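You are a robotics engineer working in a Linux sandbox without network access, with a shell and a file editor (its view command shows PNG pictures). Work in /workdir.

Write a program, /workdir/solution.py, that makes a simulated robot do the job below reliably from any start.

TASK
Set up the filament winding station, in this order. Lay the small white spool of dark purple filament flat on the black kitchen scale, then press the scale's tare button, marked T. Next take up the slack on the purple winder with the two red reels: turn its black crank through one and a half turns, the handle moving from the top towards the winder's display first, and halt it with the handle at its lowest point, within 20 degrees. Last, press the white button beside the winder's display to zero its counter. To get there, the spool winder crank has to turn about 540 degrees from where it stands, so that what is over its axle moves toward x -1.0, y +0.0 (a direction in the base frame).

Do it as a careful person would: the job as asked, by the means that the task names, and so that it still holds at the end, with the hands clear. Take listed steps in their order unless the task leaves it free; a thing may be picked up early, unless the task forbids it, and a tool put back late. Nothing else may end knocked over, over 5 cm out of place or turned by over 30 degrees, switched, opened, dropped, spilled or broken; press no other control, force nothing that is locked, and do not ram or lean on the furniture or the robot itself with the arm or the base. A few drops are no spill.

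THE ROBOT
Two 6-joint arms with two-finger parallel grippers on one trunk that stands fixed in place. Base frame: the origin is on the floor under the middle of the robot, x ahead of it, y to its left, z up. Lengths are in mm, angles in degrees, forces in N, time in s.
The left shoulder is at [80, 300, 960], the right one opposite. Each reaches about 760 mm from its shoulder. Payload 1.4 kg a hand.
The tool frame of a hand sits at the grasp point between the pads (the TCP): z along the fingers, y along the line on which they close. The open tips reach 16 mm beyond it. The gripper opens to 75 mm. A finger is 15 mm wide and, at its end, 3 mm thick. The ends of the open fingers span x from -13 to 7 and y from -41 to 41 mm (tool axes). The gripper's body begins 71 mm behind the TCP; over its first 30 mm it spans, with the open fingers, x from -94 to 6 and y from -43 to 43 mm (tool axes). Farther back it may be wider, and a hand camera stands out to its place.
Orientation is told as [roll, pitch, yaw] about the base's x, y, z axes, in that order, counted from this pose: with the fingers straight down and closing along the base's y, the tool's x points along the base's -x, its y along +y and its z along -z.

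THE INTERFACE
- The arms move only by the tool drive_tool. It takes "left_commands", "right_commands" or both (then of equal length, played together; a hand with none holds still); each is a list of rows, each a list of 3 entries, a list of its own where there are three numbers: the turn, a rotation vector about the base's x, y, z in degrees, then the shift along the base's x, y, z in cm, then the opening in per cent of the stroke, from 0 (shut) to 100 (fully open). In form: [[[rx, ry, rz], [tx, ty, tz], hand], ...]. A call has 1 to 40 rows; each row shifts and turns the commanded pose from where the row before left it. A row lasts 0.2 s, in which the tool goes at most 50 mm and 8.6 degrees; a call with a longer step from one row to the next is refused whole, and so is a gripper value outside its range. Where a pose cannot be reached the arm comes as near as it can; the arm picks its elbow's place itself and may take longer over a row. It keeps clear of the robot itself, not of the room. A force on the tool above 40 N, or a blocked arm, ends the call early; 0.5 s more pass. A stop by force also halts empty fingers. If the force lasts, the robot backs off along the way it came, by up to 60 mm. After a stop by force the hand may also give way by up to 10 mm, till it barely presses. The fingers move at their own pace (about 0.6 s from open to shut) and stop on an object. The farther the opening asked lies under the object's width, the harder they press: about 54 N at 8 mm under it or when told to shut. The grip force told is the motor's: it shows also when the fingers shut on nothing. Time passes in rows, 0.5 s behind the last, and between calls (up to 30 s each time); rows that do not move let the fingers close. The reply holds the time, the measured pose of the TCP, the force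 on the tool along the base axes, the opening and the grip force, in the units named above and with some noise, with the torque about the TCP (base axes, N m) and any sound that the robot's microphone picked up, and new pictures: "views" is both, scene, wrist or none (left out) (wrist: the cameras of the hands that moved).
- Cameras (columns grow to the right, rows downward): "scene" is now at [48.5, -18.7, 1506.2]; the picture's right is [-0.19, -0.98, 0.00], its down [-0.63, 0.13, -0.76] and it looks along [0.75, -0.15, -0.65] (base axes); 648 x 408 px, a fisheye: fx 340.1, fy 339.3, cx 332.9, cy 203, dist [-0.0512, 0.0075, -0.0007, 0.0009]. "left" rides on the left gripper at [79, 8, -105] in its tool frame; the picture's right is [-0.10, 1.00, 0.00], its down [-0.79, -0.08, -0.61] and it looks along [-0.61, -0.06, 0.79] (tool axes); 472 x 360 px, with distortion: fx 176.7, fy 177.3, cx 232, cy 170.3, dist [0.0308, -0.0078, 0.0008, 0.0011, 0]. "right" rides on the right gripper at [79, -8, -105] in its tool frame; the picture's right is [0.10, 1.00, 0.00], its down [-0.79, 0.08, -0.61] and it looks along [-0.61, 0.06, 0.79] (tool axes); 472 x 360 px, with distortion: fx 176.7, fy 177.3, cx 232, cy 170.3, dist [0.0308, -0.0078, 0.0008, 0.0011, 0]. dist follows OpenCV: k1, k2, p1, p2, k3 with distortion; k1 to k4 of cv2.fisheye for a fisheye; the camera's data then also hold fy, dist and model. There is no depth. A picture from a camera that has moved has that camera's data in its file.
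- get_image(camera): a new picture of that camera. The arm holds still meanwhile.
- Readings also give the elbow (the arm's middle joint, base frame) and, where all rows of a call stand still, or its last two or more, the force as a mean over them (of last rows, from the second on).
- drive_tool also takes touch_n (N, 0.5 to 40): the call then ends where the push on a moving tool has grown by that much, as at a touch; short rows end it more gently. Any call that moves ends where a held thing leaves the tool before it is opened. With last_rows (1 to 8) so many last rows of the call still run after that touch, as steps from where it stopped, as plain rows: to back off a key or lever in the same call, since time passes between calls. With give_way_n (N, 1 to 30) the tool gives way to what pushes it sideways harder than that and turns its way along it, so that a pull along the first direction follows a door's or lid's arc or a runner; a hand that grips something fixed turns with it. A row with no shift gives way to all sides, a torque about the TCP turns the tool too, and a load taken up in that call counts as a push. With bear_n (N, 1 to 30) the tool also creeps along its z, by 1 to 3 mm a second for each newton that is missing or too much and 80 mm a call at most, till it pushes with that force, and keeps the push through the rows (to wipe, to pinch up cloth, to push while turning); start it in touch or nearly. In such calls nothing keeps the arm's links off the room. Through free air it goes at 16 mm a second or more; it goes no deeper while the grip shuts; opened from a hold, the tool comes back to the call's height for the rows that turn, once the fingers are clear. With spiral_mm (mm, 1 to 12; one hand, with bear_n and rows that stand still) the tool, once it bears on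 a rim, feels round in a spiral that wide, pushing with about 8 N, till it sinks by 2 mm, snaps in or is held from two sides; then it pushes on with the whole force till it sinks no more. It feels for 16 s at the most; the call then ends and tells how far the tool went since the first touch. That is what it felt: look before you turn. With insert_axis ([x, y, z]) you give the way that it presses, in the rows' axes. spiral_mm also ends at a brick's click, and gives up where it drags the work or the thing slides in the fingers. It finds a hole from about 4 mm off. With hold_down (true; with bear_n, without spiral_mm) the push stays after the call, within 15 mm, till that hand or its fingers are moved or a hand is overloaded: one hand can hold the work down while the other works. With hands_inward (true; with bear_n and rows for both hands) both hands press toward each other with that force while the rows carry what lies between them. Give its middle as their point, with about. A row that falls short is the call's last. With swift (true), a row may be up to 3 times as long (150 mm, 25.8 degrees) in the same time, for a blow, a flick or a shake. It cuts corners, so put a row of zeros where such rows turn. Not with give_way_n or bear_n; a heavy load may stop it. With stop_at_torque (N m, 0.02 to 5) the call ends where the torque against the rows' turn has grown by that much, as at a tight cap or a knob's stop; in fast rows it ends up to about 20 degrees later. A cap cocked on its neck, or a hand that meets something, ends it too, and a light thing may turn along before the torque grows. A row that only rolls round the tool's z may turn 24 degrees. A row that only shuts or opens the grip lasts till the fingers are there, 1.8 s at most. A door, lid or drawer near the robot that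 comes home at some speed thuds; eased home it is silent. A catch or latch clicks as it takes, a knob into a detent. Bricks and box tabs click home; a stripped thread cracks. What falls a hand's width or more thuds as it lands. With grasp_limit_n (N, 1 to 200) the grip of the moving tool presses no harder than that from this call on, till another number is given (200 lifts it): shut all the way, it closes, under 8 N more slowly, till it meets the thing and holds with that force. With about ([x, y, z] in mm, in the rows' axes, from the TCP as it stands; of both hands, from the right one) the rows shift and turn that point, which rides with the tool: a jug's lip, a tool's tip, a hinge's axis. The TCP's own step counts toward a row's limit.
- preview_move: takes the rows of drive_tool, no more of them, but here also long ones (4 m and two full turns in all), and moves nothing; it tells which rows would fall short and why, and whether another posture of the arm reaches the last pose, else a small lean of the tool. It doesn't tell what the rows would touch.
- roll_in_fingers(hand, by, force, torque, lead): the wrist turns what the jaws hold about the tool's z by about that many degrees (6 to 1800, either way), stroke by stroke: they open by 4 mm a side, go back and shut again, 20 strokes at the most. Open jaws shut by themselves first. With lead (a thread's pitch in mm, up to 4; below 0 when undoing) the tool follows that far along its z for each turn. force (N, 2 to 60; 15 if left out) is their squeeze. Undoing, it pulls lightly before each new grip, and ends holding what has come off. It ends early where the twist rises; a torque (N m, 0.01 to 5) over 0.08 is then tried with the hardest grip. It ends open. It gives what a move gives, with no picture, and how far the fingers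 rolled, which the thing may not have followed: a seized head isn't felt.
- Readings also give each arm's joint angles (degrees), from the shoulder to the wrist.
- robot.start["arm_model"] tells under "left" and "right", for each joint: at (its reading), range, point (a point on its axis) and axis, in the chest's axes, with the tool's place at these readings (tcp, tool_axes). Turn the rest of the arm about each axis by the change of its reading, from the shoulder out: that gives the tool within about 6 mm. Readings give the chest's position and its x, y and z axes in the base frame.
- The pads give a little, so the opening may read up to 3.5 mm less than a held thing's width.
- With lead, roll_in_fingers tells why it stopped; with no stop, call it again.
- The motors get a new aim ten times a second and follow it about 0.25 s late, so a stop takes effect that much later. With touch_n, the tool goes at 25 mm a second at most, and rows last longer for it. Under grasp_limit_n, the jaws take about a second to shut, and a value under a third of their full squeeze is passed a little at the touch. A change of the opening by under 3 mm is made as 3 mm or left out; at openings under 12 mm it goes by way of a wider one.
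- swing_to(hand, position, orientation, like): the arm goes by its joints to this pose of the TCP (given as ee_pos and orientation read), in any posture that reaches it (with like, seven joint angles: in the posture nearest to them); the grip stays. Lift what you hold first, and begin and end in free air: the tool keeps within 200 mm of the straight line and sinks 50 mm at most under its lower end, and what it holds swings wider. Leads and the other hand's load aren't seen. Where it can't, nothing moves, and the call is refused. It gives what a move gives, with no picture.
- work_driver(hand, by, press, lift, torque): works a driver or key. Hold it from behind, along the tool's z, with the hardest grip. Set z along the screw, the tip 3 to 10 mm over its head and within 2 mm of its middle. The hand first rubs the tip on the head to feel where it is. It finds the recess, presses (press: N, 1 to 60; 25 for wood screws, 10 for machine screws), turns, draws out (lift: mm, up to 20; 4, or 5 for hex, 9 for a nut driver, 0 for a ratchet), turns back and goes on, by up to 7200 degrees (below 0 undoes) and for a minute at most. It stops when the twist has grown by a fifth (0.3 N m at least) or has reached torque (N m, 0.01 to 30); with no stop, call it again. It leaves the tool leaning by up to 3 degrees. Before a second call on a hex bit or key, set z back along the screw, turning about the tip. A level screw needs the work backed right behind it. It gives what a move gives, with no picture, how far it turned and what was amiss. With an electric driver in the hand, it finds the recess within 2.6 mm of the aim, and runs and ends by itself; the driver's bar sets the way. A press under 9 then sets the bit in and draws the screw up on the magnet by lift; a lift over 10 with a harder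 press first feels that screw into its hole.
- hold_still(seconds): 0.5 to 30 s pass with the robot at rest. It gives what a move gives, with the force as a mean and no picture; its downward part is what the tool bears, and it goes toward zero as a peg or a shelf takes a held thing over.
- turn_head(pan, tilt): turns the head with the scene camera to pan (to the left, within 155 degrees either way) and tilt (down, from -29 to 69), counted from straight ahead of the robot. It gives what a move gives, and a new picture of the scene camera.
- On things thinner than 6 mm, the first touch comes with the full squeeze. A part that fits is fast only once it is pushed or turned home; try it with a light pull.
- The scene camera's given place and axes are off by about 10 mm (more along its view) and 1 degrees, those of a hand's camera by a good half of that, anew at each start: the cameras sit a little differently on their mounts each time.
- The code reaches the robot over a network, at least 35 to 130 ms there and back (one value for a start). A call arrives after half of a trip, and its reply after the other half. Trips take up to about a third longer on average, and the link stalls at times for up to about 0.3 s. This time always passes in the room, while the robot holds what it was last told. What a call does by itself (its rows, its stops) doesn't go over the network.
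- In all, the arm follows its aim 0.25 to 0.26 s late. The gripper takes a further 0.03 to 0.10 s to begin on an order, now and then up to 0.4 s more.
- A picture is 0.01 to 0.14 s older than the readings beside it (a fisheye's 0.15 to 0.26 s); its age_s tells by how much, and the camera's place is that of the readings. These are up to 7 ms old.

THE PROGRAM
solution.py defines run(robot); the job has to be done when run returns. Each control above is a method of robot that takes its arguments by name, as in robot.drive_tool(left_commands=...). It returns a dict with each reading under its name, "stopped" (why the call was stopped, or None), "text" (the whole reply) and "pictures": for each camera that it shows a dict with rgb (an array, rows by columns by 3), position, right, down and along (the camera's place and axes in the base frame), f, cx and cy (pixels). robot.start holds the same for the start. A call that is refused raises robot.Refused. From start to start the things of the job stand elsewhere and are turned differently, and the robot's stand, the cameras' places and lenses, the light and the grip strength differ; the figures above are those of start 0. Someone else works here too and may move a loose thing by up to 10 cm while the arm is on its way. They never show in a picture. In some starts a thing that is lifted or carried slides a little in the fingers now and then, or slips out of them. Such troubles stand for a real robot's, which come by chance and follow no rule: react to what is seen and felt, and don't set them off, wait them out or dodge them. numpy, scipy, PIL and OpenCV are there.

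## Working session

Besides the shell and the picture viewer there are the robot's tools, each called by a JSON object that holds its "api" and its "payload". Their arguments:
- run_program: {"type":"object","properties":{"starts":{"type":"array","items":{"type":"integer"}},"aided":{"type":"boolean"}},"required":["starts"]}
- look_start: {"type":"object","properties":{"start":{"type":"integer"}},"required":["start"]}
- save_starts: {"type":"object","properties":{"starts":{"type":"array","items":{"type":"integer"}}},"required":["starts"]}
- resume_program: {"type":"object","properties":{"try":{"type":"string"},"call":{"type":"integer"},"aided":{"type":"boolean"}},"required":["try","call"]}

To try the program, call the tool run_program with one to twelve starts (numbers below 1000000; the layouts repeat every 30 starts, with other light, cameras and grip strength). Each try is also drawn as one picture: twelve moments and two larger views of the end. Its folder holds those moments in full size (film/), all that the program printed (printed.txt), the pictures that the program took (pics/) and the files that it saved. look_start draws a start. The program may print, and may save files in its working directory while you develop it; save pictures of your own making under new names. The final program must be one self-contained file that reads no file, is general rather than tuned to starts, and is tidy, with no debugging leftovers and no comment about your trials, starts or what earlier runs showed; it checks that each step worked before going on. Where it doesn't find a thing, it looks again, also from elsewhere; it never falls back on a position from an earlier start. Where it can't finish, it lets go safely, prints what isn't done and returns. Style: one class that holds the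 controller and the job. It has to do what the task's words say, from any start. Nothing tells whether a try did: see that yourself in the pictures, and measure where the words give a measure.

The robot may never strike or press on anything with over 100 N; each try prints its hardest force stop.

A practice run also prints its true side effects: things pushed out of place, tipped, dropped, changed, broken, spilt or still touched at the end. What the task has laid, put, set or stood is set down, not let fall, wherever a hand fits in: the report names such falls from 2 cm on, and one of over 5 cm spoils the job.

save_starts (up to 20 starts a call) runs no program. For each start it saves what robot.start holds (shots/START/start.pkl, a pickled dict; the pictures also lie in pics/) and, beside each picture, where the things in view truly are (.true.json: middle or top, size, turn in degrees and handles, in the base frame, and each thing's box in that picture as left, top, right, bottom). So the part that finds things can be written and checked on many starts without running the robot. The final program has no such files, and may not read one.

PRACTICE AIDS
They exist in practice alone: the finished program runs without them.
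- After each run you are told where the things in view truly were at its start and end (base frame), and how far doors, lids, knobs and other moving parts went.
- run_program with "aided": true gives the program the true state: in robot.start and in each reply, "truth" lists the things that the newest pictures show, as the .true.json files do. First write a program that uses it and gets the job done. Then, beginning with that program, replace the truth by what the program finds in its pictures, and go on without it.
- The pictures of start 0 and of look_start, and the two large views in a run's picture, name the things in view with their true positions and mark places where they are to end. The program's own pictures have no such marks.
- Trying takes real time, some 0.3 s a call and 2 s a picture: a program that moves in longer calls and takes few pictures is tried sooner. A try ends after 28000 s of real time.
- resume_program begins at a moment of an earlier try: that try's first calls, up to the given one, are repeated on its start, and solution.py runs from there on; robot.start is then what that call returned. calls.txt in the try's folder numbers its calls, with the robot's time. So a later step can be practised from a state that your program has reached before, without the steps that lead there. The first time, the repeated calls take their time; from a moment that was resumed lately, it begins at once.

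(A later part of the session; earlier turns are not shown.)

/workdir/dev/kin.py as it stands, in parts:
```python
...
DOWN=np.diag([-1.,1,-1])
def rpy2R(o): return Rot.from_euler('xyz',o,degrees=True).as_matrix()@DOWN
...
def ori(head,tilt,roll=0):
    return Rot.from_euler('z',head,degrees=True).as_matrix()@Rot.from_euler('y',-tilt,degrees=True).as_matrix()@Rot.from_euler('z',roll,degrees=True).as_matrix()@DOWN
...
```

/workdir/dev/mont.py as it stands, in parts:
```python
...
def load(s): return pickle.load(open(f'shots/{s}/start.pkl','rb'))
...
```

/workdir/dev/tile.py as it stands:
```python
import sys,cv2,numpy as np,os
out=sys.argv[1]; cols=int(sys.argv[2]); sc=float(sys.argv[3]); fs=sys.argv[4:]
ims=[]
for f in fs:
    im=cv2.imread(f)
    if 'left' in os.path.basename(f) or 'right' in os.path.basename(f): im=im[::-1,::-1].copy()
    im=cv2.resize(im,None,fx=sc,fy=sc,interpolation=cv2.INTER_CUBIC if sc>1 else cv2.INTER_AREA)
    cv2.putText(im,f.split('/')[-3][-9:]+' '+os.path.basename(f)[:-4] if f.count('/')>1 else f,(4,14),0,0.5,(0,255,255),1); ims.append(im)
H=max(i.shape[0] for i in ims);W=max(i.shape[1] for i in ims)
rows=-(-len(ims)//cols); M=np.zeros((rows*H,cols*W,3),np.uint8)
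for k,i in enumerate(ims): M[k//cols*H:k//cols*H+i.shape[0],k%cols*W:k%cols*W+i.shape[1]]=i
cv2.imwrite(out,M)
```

View /workdir/v/a.png

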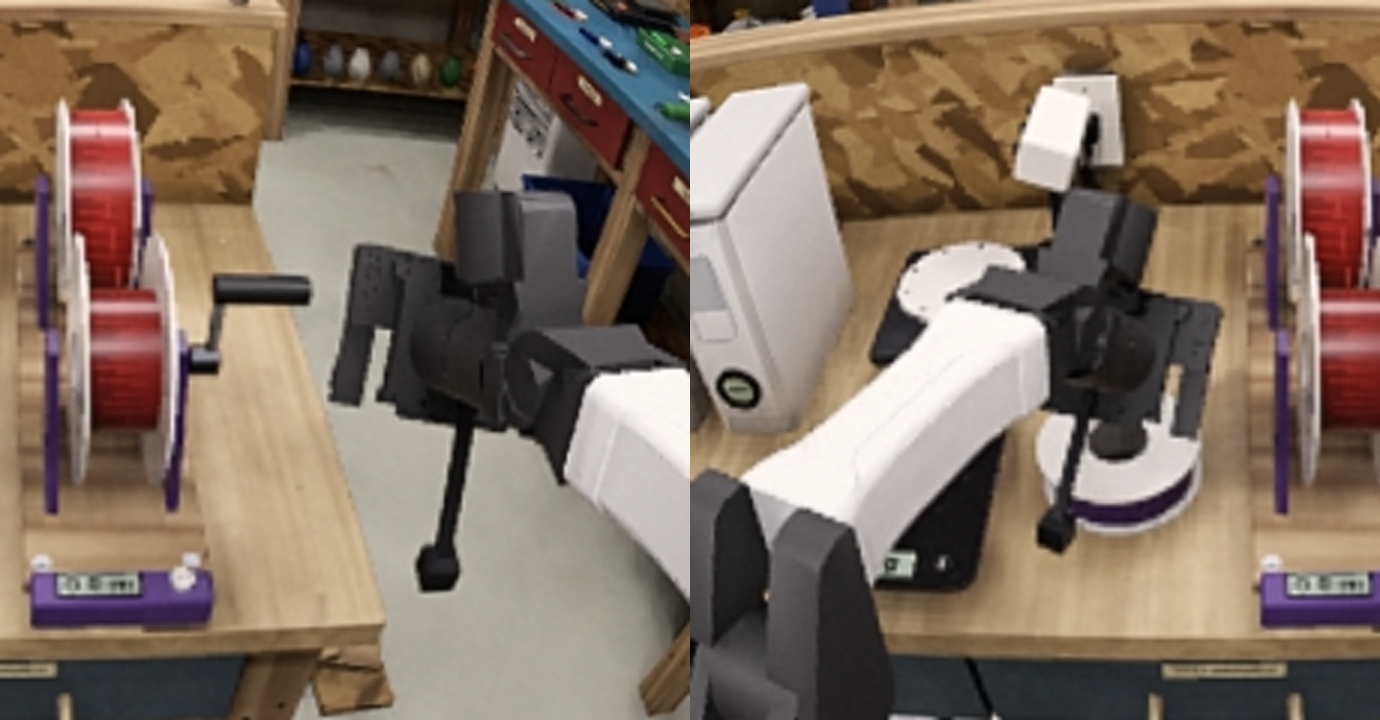

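```bash
cd /workdir; cat > dev/xlib.py <<'E'
import numpy as np, os, pickle
from kin import *
np.set_printoptions(precision=1,suppress=True,linewidth=200)
def crankR(tilt,psi,side=1):
    R=Rot.from_euler('z',-90*side,degrees=True).as_matrix()@DOWN
    R=Rot.from_euler('x',psi,degrees=True).as_matrix()@R
    return Rot.from_euler('y',-tilt,degrees=True).as_matrix()@R
class X:
    def __init__(s,robot):
        s.r=robot; s.last=robot.start; s.log=[]; s.T={}
        s.grip={'left':100,'right':100}; s.note(robot.start)
    def note(s,rep):
        s.last=rep; s.log.append(rep)
        for t in rep.get('truth') or []: s.T[t['name']]=t
        for l in rep['text'].split('\n'):
            k=l.split(':')[0]
            if not any(w in k for w in('clock','ee_pos','orientation','wrist_force','ft_torque','finger_gap','grasp_force','joint angles','elbow','joints allow','chest','head pan')): print('   >>',l)
        return rep
    def pose(s,h): return np.array(s.last[h+'_ee_pos']),rpy2R(s.last[h+'_orientation'])
    def show(s,h,tag,p=None,R=None):
        a,A=s.pose(h); e=''
        if p is not None: e=f'err {a-p} {Rot.from_matrix(A@R.T).as_rotvec(degrees=True)}'
        print(len(s.log)-1,tag,a,e,'F',s.last[h+'_wrist_force'],'gap',s.last[h+'_finger_gap'],s.last[h+'_grasp_force'],s.last['stopped'] or '')
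    def rows(s,h,rows,tag='',**kw):
        s.note(s.r.drive_tool(**{h+'_commands':rows},**kw)); s.show(h,tag)
    def shift(s,h,d,n=1,grip=None,rest=2,tag='shift',**kw):
        if grip is not None: s.grip[h]=grip
        s.rows(h,[[[0,0,0],list(np.array(d)/n/10),s.grip[h]]]*n+[[[0,0,0],[0,0,0],s.grip[h]]]*rest,tag+str(np.array(d)),**kw)
    def go(s,h,p,R,grip=None,step=30,rest=1,tag='go',**kw):
        p0,R0=s.pose(h); p=np.array(p,float)
        rv=Rot.from_matrix(R@R0.T).as_rotvec(degrees=True)
        n=int(max(1,np.ceil(np.linalg.norm(p-p0)/step),np.ceil(np.linalg.norm(rv)/7)))
        if grip is not None: s.grip[h]=grip
        rows=[[list(rv/n),list((p-p0)/n/10),s.grip[h]]]*n+[[[0,0,0],[0,0,0],s.grip[h]]]*rest
        s.note(s.r.drive_tool(**{h+'_commands':rows},**kw)); s.show(h,tag,p,R)
    def save(s): pickle.dump(s.log,open('log.pkl','wb'))
E
cat > solution.py <<'E'
import sys; sys.path.insert(0,'/workdir/dev')
from xlib import *
def run(robot):
    x=X(robot); T=x.T
    try: job(x,T)
    finally: x.save()
def job(x,T):
    L='left'
    x.go(L,(400,300,990),ori(0,0))
    x.go(L,(450,300,1020),ori(0,25))
    for d in [(1,0,0),(1,0,0),(2,0,0),(-1,0,0),(-1,0,0),(-2,0,0),(0,1,0),(0,1,0),(0,2,0),(0,-1,0),(0,-1,0),(0,-2,0),(0,0,1),(0,0,1),(0,0,2),(0,0,-1),(0,0,-1),(0,0,-2)]:
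        x.shift(L,d,rest=1)
    c=np.array(T['part-used spool']['centre']); h=np.degrees(np.arctan2(c[1]-300,c[0]-60))
    R=ori(h,45); g=c+R[:,1]*47+[0,0,8]
    x.go(L,g+[0,0,110]-R[:,2]*30,R,views='both')
    x.go(L,g+[0,0,35]-R[:,2]*20,R,views='both')
    x.go(L,g,R,step=10,views='both')
    x.shift(L,(0,0,0),grip=0,rest=4,views='both')
    x.shift(L,(0,0,70),n=5,views='both')
    pan=np.array(T['kitchen scale pan']['top']); R2=ori(0,45); g2=pan+R2[:,1]*47+[0,0,29]
    x.go(L,g2+[0,0,30],R2,views='both')
    x.shift(L,(0,0,-45),n=15,touch_n=6,views='both')
    x.shift(L,(0,0,0),grip=100,rest=4,views='both')
    x.shift(L,-R2[:,2]*30+[0,0,50],n=4,views='both')
    b=np.array(T['kitchen scale tare button']['handles'][0]); R=ori(-5,25)
    x.go(L,b+[0,0,70]-R[:,2]*16,R,grip=0,views='both')
    x.go(L,b+[0,0,20]-R[:,2]*16,R,grip=0,views='both')
    x.shift(L,(0,0,-30),n=15,touch_n=8,views='both')
    x.shift(L,(0,0,60),n=3,views='both')
    x.go(L,(450,300,1020),ori(0,25),views='both')
    H='right'
    x.go(H,(400,-300,990),ori(0,0))
    x.go(H,(450,-300,1040),ori(0,35))
    piv=np.array(T['spool winder crank']['pivot']); R=crankR(80,25); hd=piv+[0,-52,70]
    x.go(H,hd-R[:,2]*100,R,views='both')
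    x.go(H,hd-R[:,2]*40,R,views='both')
    x.go(H,hd+R[:,2]*8,R,views='both',step=15)
    x.shift(H,(0,0,0),grip=0,rest=6,views='both',grasp_limit_n=12)
    for k in range(12):
        ph=np.radians(np.linspace(45*k,45*k+45,6)); P=np.c_[-70*np.sin(ph),0*ph,70*np.cos(ph)]
        x.rows(H,[[[0,0,0],list(d/10),0] for d in np.diff(P,axis=0)],f'phi {45*k+45}',views='both')
        print('     crank',T['spool winder crank']['now'],T['spool winder crank']['handles'])
    x.shift(H,(0,0,0),grip=60,rest=4,views='both')
    x.shift(H,-R[:,2]*60,n=3,views='both')
    print('     crank',T['spool winder crank']['now'])
E
```

```text
(no output)
```

{"api": "run_program", "payload": {"starts": [0], "aided": true}}

```text
start 0: the program ran to its end; ended at 88 s after 54 calls; force stops 0; side effects: none; picture: runs/005_start0/film.png
truly, at the start (base frame, mm): part-used spool middle [652.0, 107.0, 881.0], turned 89.0 degrees; kitchen scale pan top [638.0, 300.0, 878.0], turned -90.0 degrees; kitchen scale tare button middle [534.0, 245.0, 879.0], slid to -0.0 (shut 0.0, open 2.0); spool winder crank middle [650.0, -86.0, 993.0], turned to 0.0 degrees (shut 0.0, open 360.0); spool winder zero button middle [502.0, -125.0, 900.0], slid to -0.0 (shut 0.0, open 3.0); kitchen scale middle [620.0, 300.0, 869.0], turned -90.0 degrees; drying bench third drawer middle [680.0, 446.0, 733.0], slid to 0.0 (shut 0.0, open 330.0); printed knob middle [650.0, 630.0, 874.0], turned 0.0 degrees; drying bench fourth drawer middle [680.0, 19.0, 733.0], slid to 0.0 (shut 0.0, open 330.0)
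truly, at the end (base frame, mm): part-used spool middle [636.0, 301.0, 899.0], turned 111.0 degrees; kitchen scale tare button middle [535.0, 250.0, 879.0], slid to -0.0 (shut 0.0, open 2.0); spool winder crank middle [649.0, -86.0, 993.0], turned to 24.9 degrees (shut 0.0, open 360.0); kitchen scale middle [620.0, 306.0, 869.0], turned -89.0 degrees; spool winder feed reel middle [890.0, -80.0, 990.0], turned to 15.7 degrees (shut 0.0, open 360.0); model turret middle [550.0, 630.0, 883.0], turned 0.0 degrees; turntable scanner start button middle [812.0, 195.0, 895.0], slid to -0.0 (shut 0.0, open 3.0); drying bench fourth drawer middle [680.0, 19.0, 733.0], slid to 0.0 (shut 0.0, open 330.0); drying bench third drawer middle [680.0, 446.0, 733.0], slid to 0.0 (shut 0.0, open 330.0); right spare dry box middle [820.0, 480.0, 986.0], turned -90.0 degrees; printed knob middle [650.0, 630.0, 874.0], turned 0.0 degrees; right spare dry box lid middle [819.0, 480.0, 1122.0], turned to -0.0 degrees (shut 0.0, open 115.0)
truly, parts that move: kitchen scale tare button slides from 0 (shut) to 2 (open) mm: -0 at the start, -0 to -0 on the way, -0 at the end; spool winder crank turns from 0 (shut) to 360 (open) degrees: 0 at the start, -29.6 to 54.8 on the way, 24.9 at the end; spool winder zero button slides from 0 (shut) to 3 (open) mm: -0 at the start, -0 to -0 on the way, -0 at the end; drying bench third drawer slides from 0 (shut) to 330 (open) mm: 0 at the start, 0 to 0 on the way, 0 at the end; drying bench fourth drawer slides from 0 (shut) to 330 (open) mm: 0 at the start, 0 to 0 on the way, 0 at the end; right spare dry box lid turns from 0 (shut) to 115 (open) degrees: -0 at the start, -0 to -0 on the way, -0 at the end; turntable scanner start button slides from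 0 (shut) to 3 (open) mm: -0 at the start, -0 to -0 on the way, -0 at the end; turntable scanner table turns from 0 (shut) to 360 (open) degrees: -0 at the start, -0 to -0 on the way, -0 at the end
rr [-2.9 -0.2 -5.2] [-0.   0.2 -0.2] F [-4.8, 0.3, -0.1] gap 75.0 0.1 
39 go [ 657.1 -199.2 1061.9] err [-0.  -0.6  3.2] [-0.1 -0.5  0.3] F [-8.7, -0.3, -1.0] gap 75.0 0.0 
   >> left_mean force: [3.18, -0.36, 1.17]
   >> right_mean force: [-2.3, -0.32, 0.54]
40 shift[0 0 0] [ 657.4 -199.5 1058.4]  F [-2.4, 0.9, 0.0] gap 22.8 10.6 
41 phi 45 [ 617.7 -200.6 1048.9]  F [7.4, 1.6, 0.6] gap 23.2 12.0 
     crank 30.8 [[614.0, -195.0, 1050.0]]
42 phi 90 [ 598.7 -200.6 1032.4]  F [0.3, 1.3, 5.6] gap 23.5 13.0 
     crank 50.1 [[596.0, -195.0, 1035.0]]
43 phi 135 [ 611.8 -197.3 1031.4]  F [-11.3, -1.6, 10.7] gap 22.3 6.1 
     crank 48.9 [[597.0, -195.0, 1036.0]]
44 phi 180 [ 644.4 -190.  1041.2]  F [-28.7, -5.1, 14.8] gap 19.1 11.4 
     crank 43.5 [[602.0, -195.0, 1041.0]]
   >> stops so far: 1
   >> stopped in row 5 (right hand): the arm was blocked (hand on something outside); the commanded pose is now the measured one
45 phi 225 [ 709.2 -197.3 1064.8]  F [-0.3, -0.2, 0.5] gap 18.4 10.5 stopped in row 5 (right hand): the arm was blocked (hand on something outside); the commanded pose is now the measured one
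     crank -12.9 [[666.0, -195.0, 1058.0]]
   >> stops so far: 1
46 phi 270 [ 727.4 -194.8 1051.8]  F [-14.3, -1.8, -5.8] gap 18.4 10.1 
     crank -29.6 [[685.0, -195.0, 1051.0]]
   >> stops so far: 1
47 phi 315 [ 721.9 -197.4 1054. ]  F [8.8, -0.4, -9.4] gap 17.7 9.4 
     crank -24.1 [[679.0, -195.0, 1054.0]]
   >> stops so far: 1
48 phi 360 [ 680.5 -201.8 1057.6]  F [22.9, 1.2, -11.7] gap 17.9 11.3 
     crank 9.7 [[638.0, -195.0, 1059.0]]
   >> stops so far: 1
49 phi 405 [ 634.9 -205.2 1042.5]  F [20.6, 3.2, -14.2] gap 19.6 13.8 
     crank 41.3 [[604.0, -195.0, 1043.0]]
   >> stops so far: 1
50 phi 450 [ 611.3 -207.3 1032.1]  F [19.0, 2.7, -6.9] gap 21.6 13.1 
     crank 54.8 [[593.0, -195.0, 1030.0]]
   >> stops so far: 1
51 phi 495 [ 611.5 -203.7 1033.9]  F [-10.6, -2.9, 0.0] gap 21.6 12.4 
     crank 52.0 [[595.0, -195.0, 1033.0]]
   >> stops so far: 1
52 phi 540 [ 655.9 -203.6 1060.8]  F [-9.4, -2.3, 2.5] gap 20.9 10.0 
     crank 16.3 [[630.0, -195.0, 1057.0]]
   >> left_mean force: [0.32, -0.13, 0.29]
   >> right_mean force: [-4.85, -0.61, 2.2]
   >> stops so far: 1
53 shift[0 0 0] [ 657.5 -199.4 1050.7]  F [-4.5, -0.3, 2.2] gap 45.1 0.0 
   >> left_mean force: [0.06, -0.26, 0.2]
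   >> right_mean force: [6.19, 0.0, -2.44]
   >> stops so far: 1
54 shift[-53.6 -25.4   9.4] [ 609.7 -223.2 1041.7]  F [4.4, -0.3, -2.0] gap 45.1 0.0 
     crank 24.9
```

```bash
cd /workdir; grep -v 'mean force' runs/005_start0/printed.txt | head -46 | cut -c1-200; python3 dev/tile.py v/a.png 3 0.9 runs/005_start0/pics/0{24,26,28,29,31,34}_left.png; ls runs/005_start0/pics/*png | xargs -n1 basename | tr '\n' ' ' | cut -c1-600
```

```text
1 go [398.2 300.4 985.5] err [-1.8  0.4 -4.5] [ 0.4  0.7 -0.1] F [-0.1, 0.4, -1.3] gap 75.0 0.0 
2 go [ 452.9  300.1 1022.7] err [2.9 0.1 2.7] [-0.3 -0.  -0. ] F [0.6, 0.2, 0.9] gap 75.0 0.1 
3 shift[1 0 0] [ 452.9  299.5 1022.9]  F [0.1, -1.5, -0.4] gap 75.0 0.1 
4 shift[1 0 0] [ 454.2  299.5 1023. ]  F [2.0, -0.5, 1.2] gap 75.0 0.1 
5 shift[2 0 0] [ 454.3  299.8 1023. ]  F [-1.2, -1.1, -0.2] gap 75.0 0.1 
6 shift[-1  0  0] [ 454.2  299.8 1023. ]  F [1.1, -0.3, -0.5] gap 75.0 0.1 
7 shift[-1  0  0] [ 454.2  299.9 1023.1]  F [3.1, 0.0, 0.0] gap 75.0 0.1 
8 shift[-2  0  0] [ 452.5  299.9 1021.4]  F [2.0, -0.4, 1.0] gap 75.0 0.0 
9 shift[0 1 0] [ 452.3  300.4 1021.5]  F [2.5, -1.4, 1.8] gap 75.0 0.1 
10 shift[0 1 0] [ 452.3  300.6 1021.6]  F [2.3, -1.0, 1.0] gap 75.0 0.0 
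11 shift[0 2 0] [ 452.3  303.3 1021.3]  F [4.1, -0.6, 1.0] gap 75.0 0.1 
12 shift[ 0 -1  0] [ 452.3  302.8 1021.3]  F [2.3, -0.3, 1.3] gap 75.0 0.2 
13 shift[ 0 -1  0] [ 452.5  302.5 1020.9]  F [3.3, -1.7, 2.0] gap 75.0 0.1 
14 shift[ 0 -2  0] [ 452.5  301.3 1021.2]  F [2.9, 0.9, 1.1] gap 75.0 0.1 
15 shift[0 0 1] [ 452.5  301.2 1021.3]  F [1.3, 1.0, -0.5] gap 75.0 0.1 
16 shift[0 0 1] [ 452.3  301.1 1021.3]  F [0.2, 0.9, -1.3] gap 75.0 0.0 
17 shift[0 0 2] [ 451.9  301.4 1022.6]  F [-0.7, 0.7, -2.7] gap 75.0 0.0 
18 shift[ 0  0 -1] [ 451.8  301.4 1022.7]  F [1.1, -0.6, -1.4] gap 75.0 0.0 
19 shift[ 0  0 -1] [ 451.9  301.2 1022.7]  F [1.4, 1.6, -0.5] gap 75.0 0.0 
20 shift[ 0  0 -2] [ 452.3  300.9 1021.7]  F [3.3, 1.1, 2.3] gap 75.0 0.0 
21 go [ 645.6  160.1 1026.4] err [-0.8  1.8  6.2] [-0.4 -0.5  0.6] F [4.0, 0.1, 1.5] gap 75.0 0.1 
22 go [651.3 156.7 930.2] err [-1.8  0.6 -7.9] [ 0.3  0.7 -0.3] F [-5.3, 1.8, -2.6] gap 75.0 0.1 
23 go [669.4 149.8 900.3] err [ 2.8 -1.9 11.3] [-0.1 -1.1 -0.4] F [-1.5, 1.4, 0.8] gap 75.0 0.1 
24 shift[0 0 0] [669.2 149.4 900. ]  F [-3.0, 1.1, 1.4] gap 47.4 54.0 
25 shift[ 0  0 70] [660.7 152.7 943.8]  F [-7.0, 2.2, -3.6] gap 47.1 52.7 
26 go [632.2 345.5 924.8] err [ -5.8  -1.5 -12.2] [0.6 1.5 0.4] F [6.9, 0.9, -3.5] gap 47.1 52.9 
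   >> stopped in row 5 (left hand): the force on the tool changed by as much as was asked; the commanded pose now lies on the row's line, as far along as the tool got
27 shift[  0   0 -45] [635.1 346.5 919.9]  F [-0.4, -0.2, -1.3] gap 47.1 53.2 stopped in row 5 (left hand): the force on the tool changed by as much as was asked; the commanded pose now lies on the ro
28 shift[0 0 0] [635.1 346.  919.9]  F [1.5, 0.8, -0.3] gap 75.0 0.1 
29 shift[-21.2   0.   71.2] [614.3 345.1 981.5]  F [-0.8, 0.4, -2.1] gap 75.0 0.2 
30 go [525.6 246.5 969.5] err [-1.7  0.9  4. ] [-0.1 -0.1 -0.3] F [2.1, -0.3, -0.4] gap 0.0 39.1 
31 go [529.1 245.6 927.1] err [ 1.8  0.  11.6] [-0.4 -1.4 -0. ] F [-5.7, 0.4, -0.9] gap 0.0 39.0 
32 shift[  0   0 -30] [528.7 245.  899.1]  F [0.4, 0.2, 1.1] gap 0.0 39.1 
33 shift[ 0  0 60] [525.6 246.3 942.8]  F [0.0, -0.3, -2.2] gap 0.0 39.4 
34 go [ 455.4  296.8 1025.9] err [ 5.4 -3.2  5.9] [ 0.3 -1.4  0.2] F [3.8, -1.3, 2.1] gap 0.0 39.2 
35 go [ 400.1 -300.5  988.8] err [ 0.1 -0.5 -1.2] [-0.2 -0.1  0.2] F [0.8, -0.1, -0.3] gap 75.0 0.1 
36 go [ 450.3 -299.5 1040.3] err [0.3 0.5 0.3] [-0.1  0.7  0.1] F [2.6, 1.3, 2.3] gap 75.0 0.1 
37 go [ 559.7 -245.8 1081.4] err [-1.  -1.5  5.7] [ 0.1 -0.3 -0.4] F [-1.8, 0.4, 1.3] gap 75.0 0.1 
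38 go [ 611.4 -219.1 1061.1] err [-2.9 -0.2 -5.2] [-0.   0.2 -0.2] F [-4.8, 0.3, -0.1] gap 75.0 0.1 
39 go [ 657.1 -199.2 1061.9] err [-0.  -0.6  3.2] [-0.1 -0.5  0.3] F [-8.7, -0.3, -1.0] gap 75.0 0.0 
40 shift[0 0 0] [ 657.4 -199.5 1058.4]  F [-2.4, 0.9, 0.0] gap 22.8 10.6 
41 phi 45 [ 617.7 -200.6 1048.9]  F [7.4, 1.6, 0.6] gap 23.2 12.0 
     crank 30.8 [[614.0, -195.0, 1050.0]]
42 phi 90 [ 598.7 -200.6 1032.4]  F [0.3, 1.3, 5.6] gap 23.5 13.0 
     crank 50.1 [[596.0, -195.0, 1035.0]]
43 phi 135 [ 611.8 -197.3 1031.4]  F [-11.3, -1.6, 10.7] gap 22.3 6.1 
000_left.png 000_right.png 000_scene.png 024_left.png 024_scene.png 025_left.png 025_scene.png 026_left.png 026_scene.png 027_left.png 027_scene.png 028_left.png 028_scene.png 029_left.png 029_scene.png 030_left.png 030_scene.png 031_left.png 031_scene.png 032_left.png 032_scene.png 033_left.png 033_scene.png 034_left.png 034_scene.png 035_left.png 035_scene.png 036_left.png 036_scene.png 037_left.png 037_scene.png 040_right.png 040_scene.png 041_right.png 041_scene.png 042_right.png 042_scene.png 043_right.png 043_scene.png 044_right.png 044_scene.png 045_right.png 045_scene.png 046_right.png
```

View /workdir/runs/005_start0/film.png

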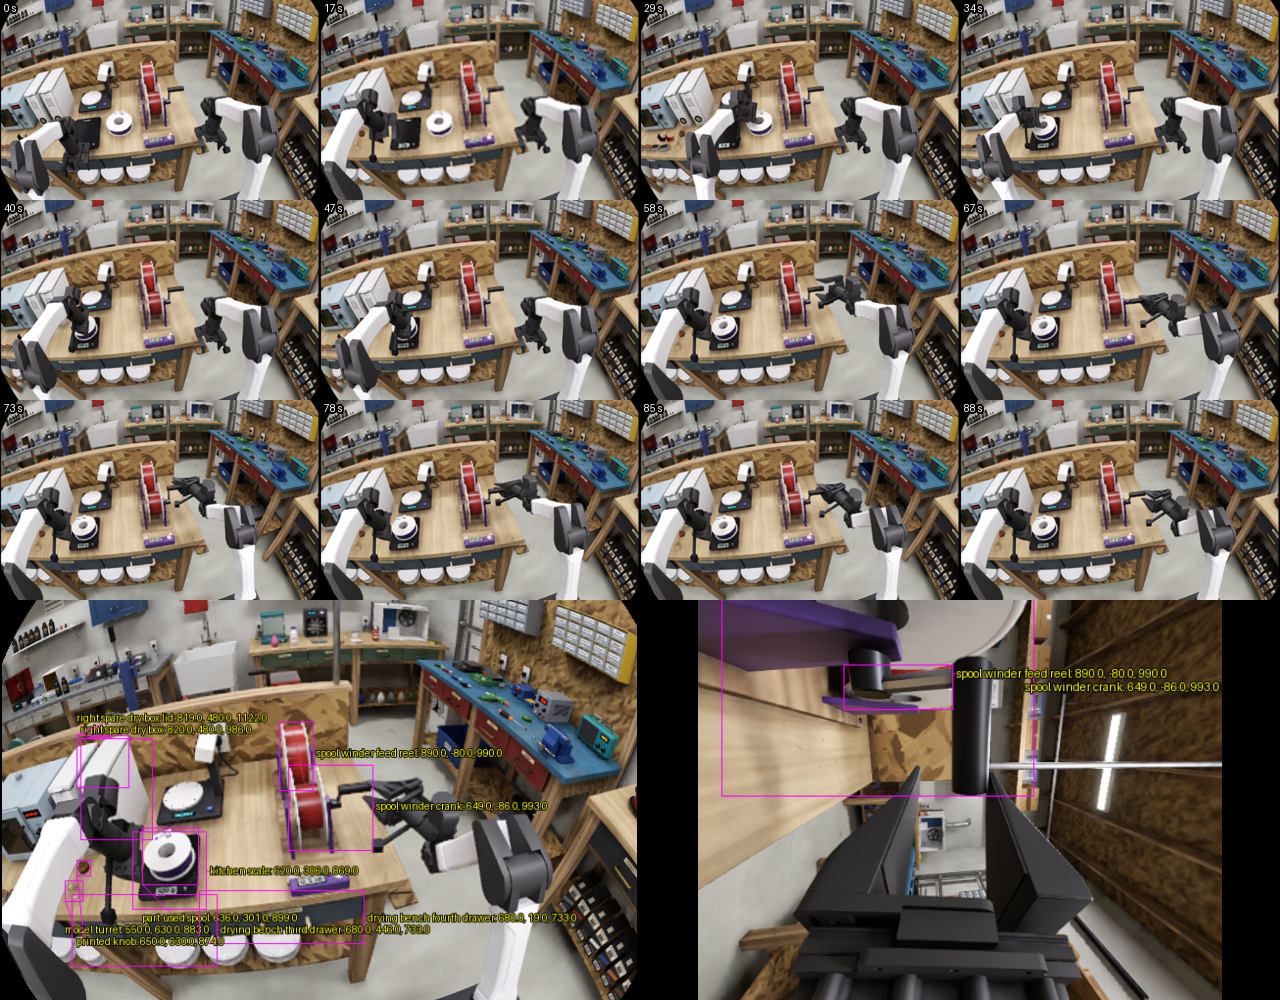

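```bash
cd /workdir; python3 - <<'E'
import re
s=open('dev/xlib.py').read()
s=s.replace("s.grip={'left':100,'right':100}; s.note(robot.start)","s.grip={'left':100,'right':100}; s.note(robot.start); s.quiet=False")
s=s.replace("    def pose(s,h)","    def drive(s,h,rows,**kw):\n        rep=s.r.drive_tool(**{h+'_commands':rows},**kw); rep['sent']=(h,rows,kw); s.note(rep)\n    def pose(s,h)")
s=s.replace("s.note(s.r.drive_tool(**{h+'_commands':rows},**kw))","s.drive(h,rows,**kw)")
s=s.replace("'chest','head pan'","'chest','head pan','mean force','stops so far'")
s=s.replace("        a,A=s.pose(h); e=''","        if s.quiet: return\n        a,A=s.pose(h); e=''")
open('dev/xlib.py','w').write(s)
E
cat > solution.py <<'E'
import sys; sys.path.insert(0,'/workdir/dev')
from xlib import *
def run(robot):
    x=X(robot); T=x.T; x.quiet=True
    try: job(x,T)
    finally: x.save()
def job(x,T):
    rng=np.random.default_rng(1)
    for h,y,roll in(('left',300,0),('right',-330,-90)):
        x.go(h,(400,y,990),ori(0,0))
        x.go(h,(450,y,1040),ori(0,35))
        arm=Arm(x.r.start['arm_model'][h])
        for c,R in (((520,y,1020),ori(0,35,roll)),((640,y,1040),ori(0,65,roll))):
            x.go(h,c,R)
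            p0=np.array(c,float);R0=R
            for k in range(22):
                s=[1,0.4,0.15][k%3]
                p=(np.array(c) if k%3==0 else p0)+rng.uniform(-1,1,3)*25*s; Rn=Rot.from_rotvec(rng.uniform(-1,1,3)*6*s,degrees=True).as_matrix()@(R if k%3==0 else R0)
                rv=Rot.from_matrix(Rn@R0.T).as_rotvec(degrees=True); n=3
                x.drive(h,[[list(rv/n),list((p-p0)/n/10),100]]*n); p0,R0=p,Rn
                if k%7==0: x.drive(h,[[[0,0,0],[0,0,0],100]]*8)
E
cat > dev/ident.py <<'E'
import sys; from kin import *
np.set_printoptions(precision=2,suppress=True,linewidth=200)
def track(log,h):
    arm=Arm(log[0]['arm_model'][h]); p=np.array(log[0][h+'_ee_pos']); R=rpy2R(log[0][h+'_orientation']); out=[]
    for rep in log[1:]:
        if 'sent' not in rep or rep['sent'][0]!=h: continue
        for r in rep['sent'][1]: p=p+np.array(r[1])*10; R=Rot.from_rotvec(r[0],degrees=True).as_matrix()@R
        qr=np.array(rep[h+'_joint angles'])[[0,1,3,4,5,6]]
        pm=np.array(rep[h+'_ee_pos']); Rm=rpy2R(rep[h+'_orientation'])
        q,_=arm.ik(pm,Rm,qr); qc,_=arm.ik(p,R,q)
        pp,RR,P,A=arm.fk(q,True); J=np.vstack([np.cross(A,pp-P).T/1000,A.T])
        tau=J.T@np.r_[rep[h+'_wrist_force'],rep[h+'_ft_torque']]
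        out.append((q,qc,tau,qr,'reach' in rep['text'],pm-p))
    return out
if __name__=='__main__':
  for f in sys.argv[1:]:
    log=pickle.load(open(f,'rb'))
    for h in('left','right'):
        o=track(log,h); q=np.array([a[0] for a in o]); qc=np.array([a[1] for a in o]); tau=np.array([a[2] for a in o]); qr=np.array([a[3] for a in o])
        print(h,'unreach',sum(a[4] for a in o),'q-qr mean',(q-qr).mean(0),'sd',(q-qr).std(0))
        e=qc-q; dq=np.diff(q,axis=0,prepend=q[:1])
        for j in range(6):
            k=np.polyfit(np.radians(e[:,j]),-tau[:,j],1); up=dq[:,j]>0.6; dn=dq[:,j]<-0.6
            print('  j',j,'K %.1f off %.2f res %.2f'%(k[0],k[1],np.std(np.polyval(k,np.radians(e[:,j]))+tau[:,j])),'up %.2f+-%.2f dn %.2f+-%.2f'%(e[up,j].mean(),e[up,j].std(),e[dn,j].mean(),e[dn,j].std()),'range',e[:,j].min().round(2),e[:,j].max().round(2))
E
```

```text
(no output)
```

{"api": "run_program", "payload": {"starts": [0,31], "aided": true}}

```text
start 0: the program ran to its end; ended at 154 s after 112 calls; force stops 0; side effects: none; picture: runs/006_start0/film.png
truly, at the start (base frame, mm): part-used spool middle [652.0, 107.0, 881.0], turned 89.0 degrees; kitchen scale pan top [638.0, 300.0, 878.0], turned -90.0 degrees; kitchen scale tare button middle [534.0, 245.0, 879.0], slid to -0.0 (shut 0.0, open 2.0); spool winder crank middle [650.0, -86.0, 993.0], turned to 0.0 degrees (shut 0.0, open 360.0); spool winder zero button middle [502.0, -125.0, 900.0], slid to -0.0 (shut 0.0, open 3.0); kitchen scale middle [620.0, 300.0, 869.0], turned -90.0 degrees; drying bench third drawer middle [680.0, 446.0, 733.0], slid to 0.0 (shut 0.0, open 330.0); printed knob middle [650.0, 630.0, 874.0], turned 0.0 degrees; drying bench fourth drawer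 middle [680.0, 19.0, 733.0], slid to 0.0 (shut 0.0, open 330.0)
truly, at the end (base frame, mm): part-used spool middle [652.0, 107.0, 881.0], turned 89.0 degrees; kitchen scale pan top [638.0, 300.0, 878.0], turned -90.0 degrees; kitchen scale tare button middle [534.0, 245.0, 879.0], slid to -0.0 (shut 0.0, open 2.0); spool winder crank middle [650.0, -86.0, 993.0], turned to 0.0 degrees (shut 0.0, open 360.0); kitchen scale middle [620.0, 300.0, 869.0], turned -90.0 degrees; right spare dry box lid middle [819.0, 480.0, 1122.0], turned to -0.0 degrees (shut 0.0, open 115.0); right spare dry box middle [820.0, 480.0, 986.0], turned -90.0 degrees; turntable scanner middle [885.0, 263.0, 977.0], turned -90.0 degrees; turntable scanner table middle [895.0, 295.0, 897.0], turned to -0.0 degrees (shut 0.0, open 360.0); drying bench third drawer middle [680.0, 446.0, 733.0], slid to 0.0 (shut 0.0, open 330.0); left spare dry box lid middle [819.0, 600.0, 1122.0], turned to -0.0 degrees (shut 0.0, open 115.0); left spare dry box middle [820.0, 600.0, 986.0], turned -90.0 degrees; spool winder feed reel middle [890.0, -80.0, 990.0], turned to 0.0 degrees (shut 0.0, open 360.0); printed knob middle [650.0, 630.0, 874.0], turned 0.0 degrees; drying bench fourth drawer middle [680.0, 19.0, 733.0], slid to 0.0 (shut 0.0, open 330.0)
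truly, parts that move: kitchen scale tare button slides from 0 (shut) to 2 (open) mm: -0 at the start, -0 to -0 on the way, -0 at the end; spool winder crank turns from 0 (shut) to 360 (open) degrees: 0 at the start, 0 to 0 on the way, 0 at the end; spool winder zero button slides from 0 (shut) to 3 (open) mm: -0 at the start, -0 to -0 on the way, -0 at the end; drying bench third drawer slides from 0 (shut) to 330 (open) mm: 0 at the start, 0 to 0 on the way, 0 at the end; drying bench fourth drawer slides from 0 (shut) to 330 (open) mm: 0 at the start, 0 to 0 on the way, 0 at the end; right spare dry box lid turns from 0 (shut) to 115 (open) degrees: -0 at the start, -0 to -0 on the way, -0 at the end; turntable scanner table turns from 0 (shut) to 360 (open) degrees: -0 at the start, -0 to -0 on the way, -0 at the end; left spare dry box lid turns from 0 (shut) to 115 (open) degrees: -0 at the start, -0 to -0 on the way, -0 at the end

start 31: the program ran to its end; ended at 162 s after 112 calls; force stops 0; side effects: none; picture: runs/006_start31/film.png
truly, at the start (base frame, mm): part-used spool middle [677.0, -9.0, 881.0], turned -140.0 degrees; kitchen scale pan top [638.0, 200.0, 878.0], turned -90.0 degrees; spool winder crank middle [650.0, -186.0, 993.0], turned to 0.0 degrees (shut 0.0, open 360.0); kitchen scale middle [620.0, 200.0, 869.0], turned -90.0 degrees; model turret middle [550.0, 530.0, 883.0], turned 0.0 degrees; drying bench third drawer middle [680.0, 346.0, 733.0], slid to 0.0 (shut 0.0, open 330.0); printed knob middle [650.0, 530.0, 874.0], turned 0.0 degrees; drying bench fourth drawer middle [680.0, -81.0, 733.0], slid to 0.0 (shut 0.0, open 330.0); load bracket middle [615.0, 620.0, 882.0], turned -70.0 degrees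; right spare dry box middle [820.0, 380.0, 986.0], turned -90.0 degrees
truly, at the end (base frame, mm): part-used spool middle [677.0, -9.0, 881.0], turned -140.0 degrees; kitchen scale pan top [638.0, 200.0, 878.0], turned -90.0 degrees; spool winder crank middle [652.0, -186.0, 993.0], turned to -36.3 degrees (shut 0.0, open 360.0); kitchen scale middle [620.0, 200.0, 869.0], turned -90.0 degrees; right spare dry box lid middle [819.0, 380.0, 1122.0], turned to -0.0 degrees (shut 0.0, open 115.0); right spare dry box middle [820.0, 380.0, 986.0], turned -90.0 degrees; left spare dry box lid middle [819.0, 500.0, 1122.0], turned to -0.0 degrees (shut 0.0, open 115.0); left spare dry box middle [820.0, 500.0, 986.0], turned -90.0 degrees; printed knob middle [650.0, 530.0, 874.0], turned 0.0 degrees; model turret middle [550.0, 530.0, 883.0], turned 0.0 degrees; spool winder feed reel middle [890.0, -180.0, 990.0], turned to -22.8 degrees (shut 0.0, open 360.0); drying bench third drawer middle [680.0, 346.0, 733.0], slid to 0.0 (shut 0.0, open 330.0); turntable scanner table middle [895.0, 195.0, 897.0], turned to -0.0 degrees (shut 0.0, open 360.0); turntable scanner middle [885.0, 163.0, 977.0], turned -90.0 degrees; load bracket middle [615.0, 620.0, 882.0], turned -70.0 degrees; lab oven heat dial middle [694.0, 670.0, 990.0], turned to 0.0 degrees (shut 0.0, open 180.0)
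truly, parts that move: spool winder crank turns from 0 (shut) to 360 (open) degrees: 0 at the start, -36.3 to 0 on the way, -36.3 at the end; drying bench third drawer slides from 0 (shut) to 330 (open) mm: 0 at the start, 0 to 0 on the way, 0 at the end; drying bench fourth drawer slides from 0 (shut) to 330 (open) mm: 0 at the start, 0 to 0 on the way, 0 at the end; right spare dry box lid turns from 0 (shut) to 115 (open) degrees: -0 at the start, -0 to -0 on the way, -0 at the end; left spare dry box lid turns from 0 (shut) to 115 (open) degrees: -0 at the start, -0 to -0 on the way, -0 at the end; turntable scanner start button slides from 0 (shut) to 3 (open) mm: -0 at the start, -0 to -0 on the way, -0 at the end; lab oven heat dial turns from 0 (shut) to 180 (open) degrees: 0 at the start, 0 to 0 on the way, 0 at the end; turntable scanner table turns from 0 (shut) to 360 (open) degrees: -0 at the start, -0 to -0 on the way, -0 at the end
```

```bash
cd /workdir/dev; python3 ident.py ../runs/006_start0/log.pkl ../runs/006_start31/log.pkl; python3 - <<'E'
from ident import *
log=pickle.load(open('../runs/006_start0/log.pkl','rb'))
o=track(log,'left')
for i in range(27,45): print((o[i][0]-o[i-1][0]),(o[i][1]-o[i][0]),o[i][5])
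E
```

```text
left unreach 0 q-qr mean [ 0.01 -0.02  0.02 -0.01  0.01  0.  ] sd [0.03 0.04 0.07 0.07 0.04 0.04]
  j 0 K 47.0 off 0.06 res 0.36 up 0.15+-0.08 dn -0.24+-0.06 range -0.35 0.33
  j 1 K -39.2 off -0.33 res 0.66 up 0.55+-0.24 dn -0.74+-0.14 range -1.08 1.03
  j 2 K 118.7 off -0.38 res 1.28 up 0.61+-0.27 dn -0.40+-0.28 range -1.05 1.24
  j 3 K -73.9 off -0.43 res 1.10 up 0.22+-0.21 dn -0.62+-0.29 range -1.19 0.8
  j 4 K 2.5 off -0.01 res 0.13 up 0.38+-0.15 dn -0.31+-0.15 range -0.6 0.66
  j 5 K 9.5 off 0.03 res 0.05 up 0.18+-0.11 dn -0.38+-0.14 range -0.61 0.34
right unreach 0 q-qr mean [-0.    0.    0.01 -0.01  0.   -0.  ] sd [0.04 0.05 0.07 0.07 0.04 0.04]
  j 0 K 27.8 off -0.18 res 0.49 up 0.34+-0.11 dn -0.15+-0.07 range -0.25 0.53
  j 1 K -23.1 off -0.27 res 0.54 up 0.65+-0.18 dn -0.61+-0.11 range -0.94 0.94
  j 2 K 108.9 off -0.07 res 0.84 up 0.41+-0.25 dn -0.80+-0.28 range -1.4 1.07
  j 3 K -59.1 off -0.32 res 0.79 up 0.31+-0.28 dn -0.47+-0.35 range -1.31 0.97
  j 4 K -5.0 off 0.05 res 0.21 up 0.41+-0.18 dn -0.32+-0.19 range -0.58 0.64
  j 5 K -1.3 off 0.04 res 0.18 up 0.46+-0.13 dn -0.15+-0.13 range -0.36 0.68
left unreach 0 q-qr mean [-0.01  0.01 -0.01 -0.   -0.01 -0.  ] sd [0.04 0.05 0.08 0.07 0.05 0.04]
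  j 0 K 65.4 off 0.05 res 0.28 up 0.17+-0.07 dn -0.16+-0.06 range -0.32 0.29
  j 1 K -36.1 off -0.41 res 0.63 up 0.55+-0.20 dn -0.87+-0.13 range -1.18 0.92
  j 2 K 110.6 off -0.82 res 1.15 up 0.88+-0.23 dn -0.32+-0.32 range -0.89 1.31
  j 3 K -74.5 off -0.72 res 1.04 up 0.16+-0.24 dn -0.76+-0.37 range -1.34 0.64
  j 4 K -2.3 off -0.00 res 0.11 up 0.47+-0.15 dn -0.34+-0.18 range -0.68 0.71
  j 5 K 10.3 off 0.01 res 0.05 up 0.27+-0.10 dn -0.26+-0.14 range -0.48 0.39
right unreach 0 q-qr mean [ 0.    0.01 -0.04  0.02  0.01 -0.  ] sd [0.03 0.04 0.06 0.06 0.05 0.04]
  j 0 K 40.8 off -0.06 res 0.50 up 0.27+-0.11 dn -0.17+-0.18 range -0.47 0.46
  j 1 K -18.8 off -0.25 res 0.49 up 0.66+-0.18 dn -0.68+-0.11 range -0.89 0.97
  j 2 K 130.8 off 0.16 res 0.83 up 0.30+-0.22 dn -0.82+-0.35 range -1.54 0.66
  j 3 K -5.8 off -0.23 res 1.02 up 0.01+-0.96 dn -0.54+-0.43 range -2.39 0.92
  j 4 K -3.8 off 0.01 res 0.24 up 0.28+-0.15 dn -0.38+-0.15 range -0.75 0.79
  j 5 K -5.9 off 0.05 res 0.18 up 0.38+-0.16 dn -0.18+-0.16 range -0.48 0.78
[  0.68 -10.33  13.17  -1.79   1.38  -2.36] [ 0.03 -0.75  1.11 -1.08  0.49 -0.61] [ 0.51 -1.66 -0.49]
[ 0.   -0.02  0.03 -0.01  0.    0.  ] [ 0.03 -0.73  1.08 -1.08  0.49 -0.61] [ 0.41 -1.66 -0.49]
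[ -1.15  10.25  -3.43 -35.17   1.33  -4.15] [-0.24  0.83 -0.31 -0.86  0.02 -0.34] [-4.19 -2.66  2.51]
[  0.26   6.48 -13.12   7.03   6.09  -0.58] [-0.04  0.84 -0.88  0.45  0.19 -0.28] [-2.27 -1.2   3.05]
[-0.03  0.   -0.09  0.08 -0.02 -0.06] [-0.01  0.84 -0.8   0.37  0.21 -0.23] [-2.27 -0.9   3.45]
[-0.38  0.    2.02 -3.59 -1.75 -0.7 ] [-0.13  0.76  0.32 -0.57 -0.12 -0.43] [-1.76 -1.4   8.31]
[-0.18  0.27  0.13 -0.32 -0.41 -0.81] [-0.29  0.49  0.55 -0.63 -0.4  -0.46] [-0.91 -2.24  7.15]
[  2.36  -1.26  10.43 -12.11   2.22  -0.14] [ 0.1  -0.75  0.81 -0.92  0.27 -0.07] [ 1.26  0.16 -4.55]
[ 1.22 -0.94  3.63 -3.17  3.62 -0.05] [ 0.23 -0.81  0.47 -0.55  0.63 -0.38] [ 1.41  0.21 -6.49]
[-0.    0.02 -0.08 -0.06  0.59  0.01] [ 0.21 -0.62  0.31 -0.54  0.66  0.2 ] [ 0.67  0.45 -5.85]
[ -7.35  -5.58  -3.59  16.11 -15.4    0.95] [-0.22 -0.61 -0.51  0.27 -0.6   0.17] [ 0.35 -0.27 -8.91]
[-0.38  0.05 -0.62  1.92 -1.38 -0.3 ] [-0.14  0.23 -0.69  0.58 -0.34 -0.25] [-0.68 -0.65 -1.24]
[-0.05 -0.01 -0.02  0.05 -0.15 -0.03] [-0.09  0.25 -0.67  0.54 -0.19 -0.23] [-0.78 -0.55 -1.04]
[ 0.07  0.02  0.06 -0.76 -0.01 -0.57] [-0.01  0.17  0.48 -0.69 -0.05 -0.34] [-0.74 -0.22  3.04]
[  6.17   9.45 -18.32   8.87  10.04   2.16] [ 0.2   1.03 -0.59 -0.04  0.42  0.34] [-3.14  1.23  5.76]
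[-0.33 -0.01  3.35 -2.93 -0.35  0.07] [-0.18 -0.42  0.97 -1.19 -0.06  0.1 ] [-0.19 -1.59 -0.77]
[ 0.16 -0.04  0.44 -0.16  0.15  0.45] [-0.08 -0.7   0.5  -0.14  0.09  0.05] [ 1.9  -1.1  -3.64]
[-4.4  -0.28  1.44 -1.   -9.22 -0.71] [-0.22 -0.82  0.62 -0.43 -0.33 -0.37] [ 1.65 -1.58 -4.98]
```

```bash
cd /workdir/dev; python3 - <<'E'
from ident import *
log=pickle.load(open('../runs/005_start0/log.pkl','rb'))
h='right'; arm=Arm(log[0]['arm_model'][h])
p0=np.array(log[40][h+'_ee_pos']); R=rpy2R(log[40][h+'_orientation'])
for k in range(1,5):
    rep=log[40+k]; ph=np.radians(45*k); p=p0+[-70*np.sin(ph),0,70*np.cos(ph)-70]
    qr=np.array(rep[h+'_joint angles'])[[0,1,3,4,5,6]]
    q,_=arm.ik(np.array(rep[h+'_ee_pos']),rpy2R(rep[h+'_orientation']),qr); qc,_=arm.ik(p,R,q)
    pp,RR,P,A=arm.fk(q,True); J=np.vstack([np.cross(A,pp-P).T/1000,A.T])
    tau=J.T@np.r_[rep[h+'_wrist_force'],rep[h+'_ft_torque']]
    print(qc-q,tau,'K',-tau/np.radians(qc-q), rep[h+'_wrist_force'],rep[h+'_ft_torque'])
E
cd ..; python3 dev/tile.py v/a.png 3 0.9 runs/005_start0/pics/0{25,26,28,29,34,35}_left.png
```

```text
[-0.27 -1.06  1.61  2.75 -1.51  0.48] [ 0.12  0.38 -1.32 -0.27  0.65 -0.23] K [25.15 20.46 46.83  5.7  24.62 27.44] [7.4, 1.6, 0.6] [-0.35, 0.05, -0.04]
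[-0.31  1.25  2.47  4.66 -1.64  0.53] [ 0.5  -2.96 -2.39 -1.24  0.02 -0.07] K [ 91.7  135.19  55.46  15.28   0.57   7.74] [0.3, 1.3, 5.6] [-0.32, -0.08, -0.17]
[ 0.25  3.81  2.46 11.59  2.09 -0.84] [ 0.11 -6.73 -2.69 -2.68 -0.76  0.27] K [-25.12 101.39  62.68  13.24  20.88  18.57] [-11.3, -1.6, 10.7] [-0.13, -0.27, -0.17]
[ 0.68  6.01  1.48 14.78  7.6  -4.09] [-0.5  -9.52 -1.33 -2.79 -2.03  0.66] K [42.68 90.8  51.33 10.83 15.35  9.29] [-28.7, -5.1, 14.8] [-0.82, 1.12, -0.68]
```

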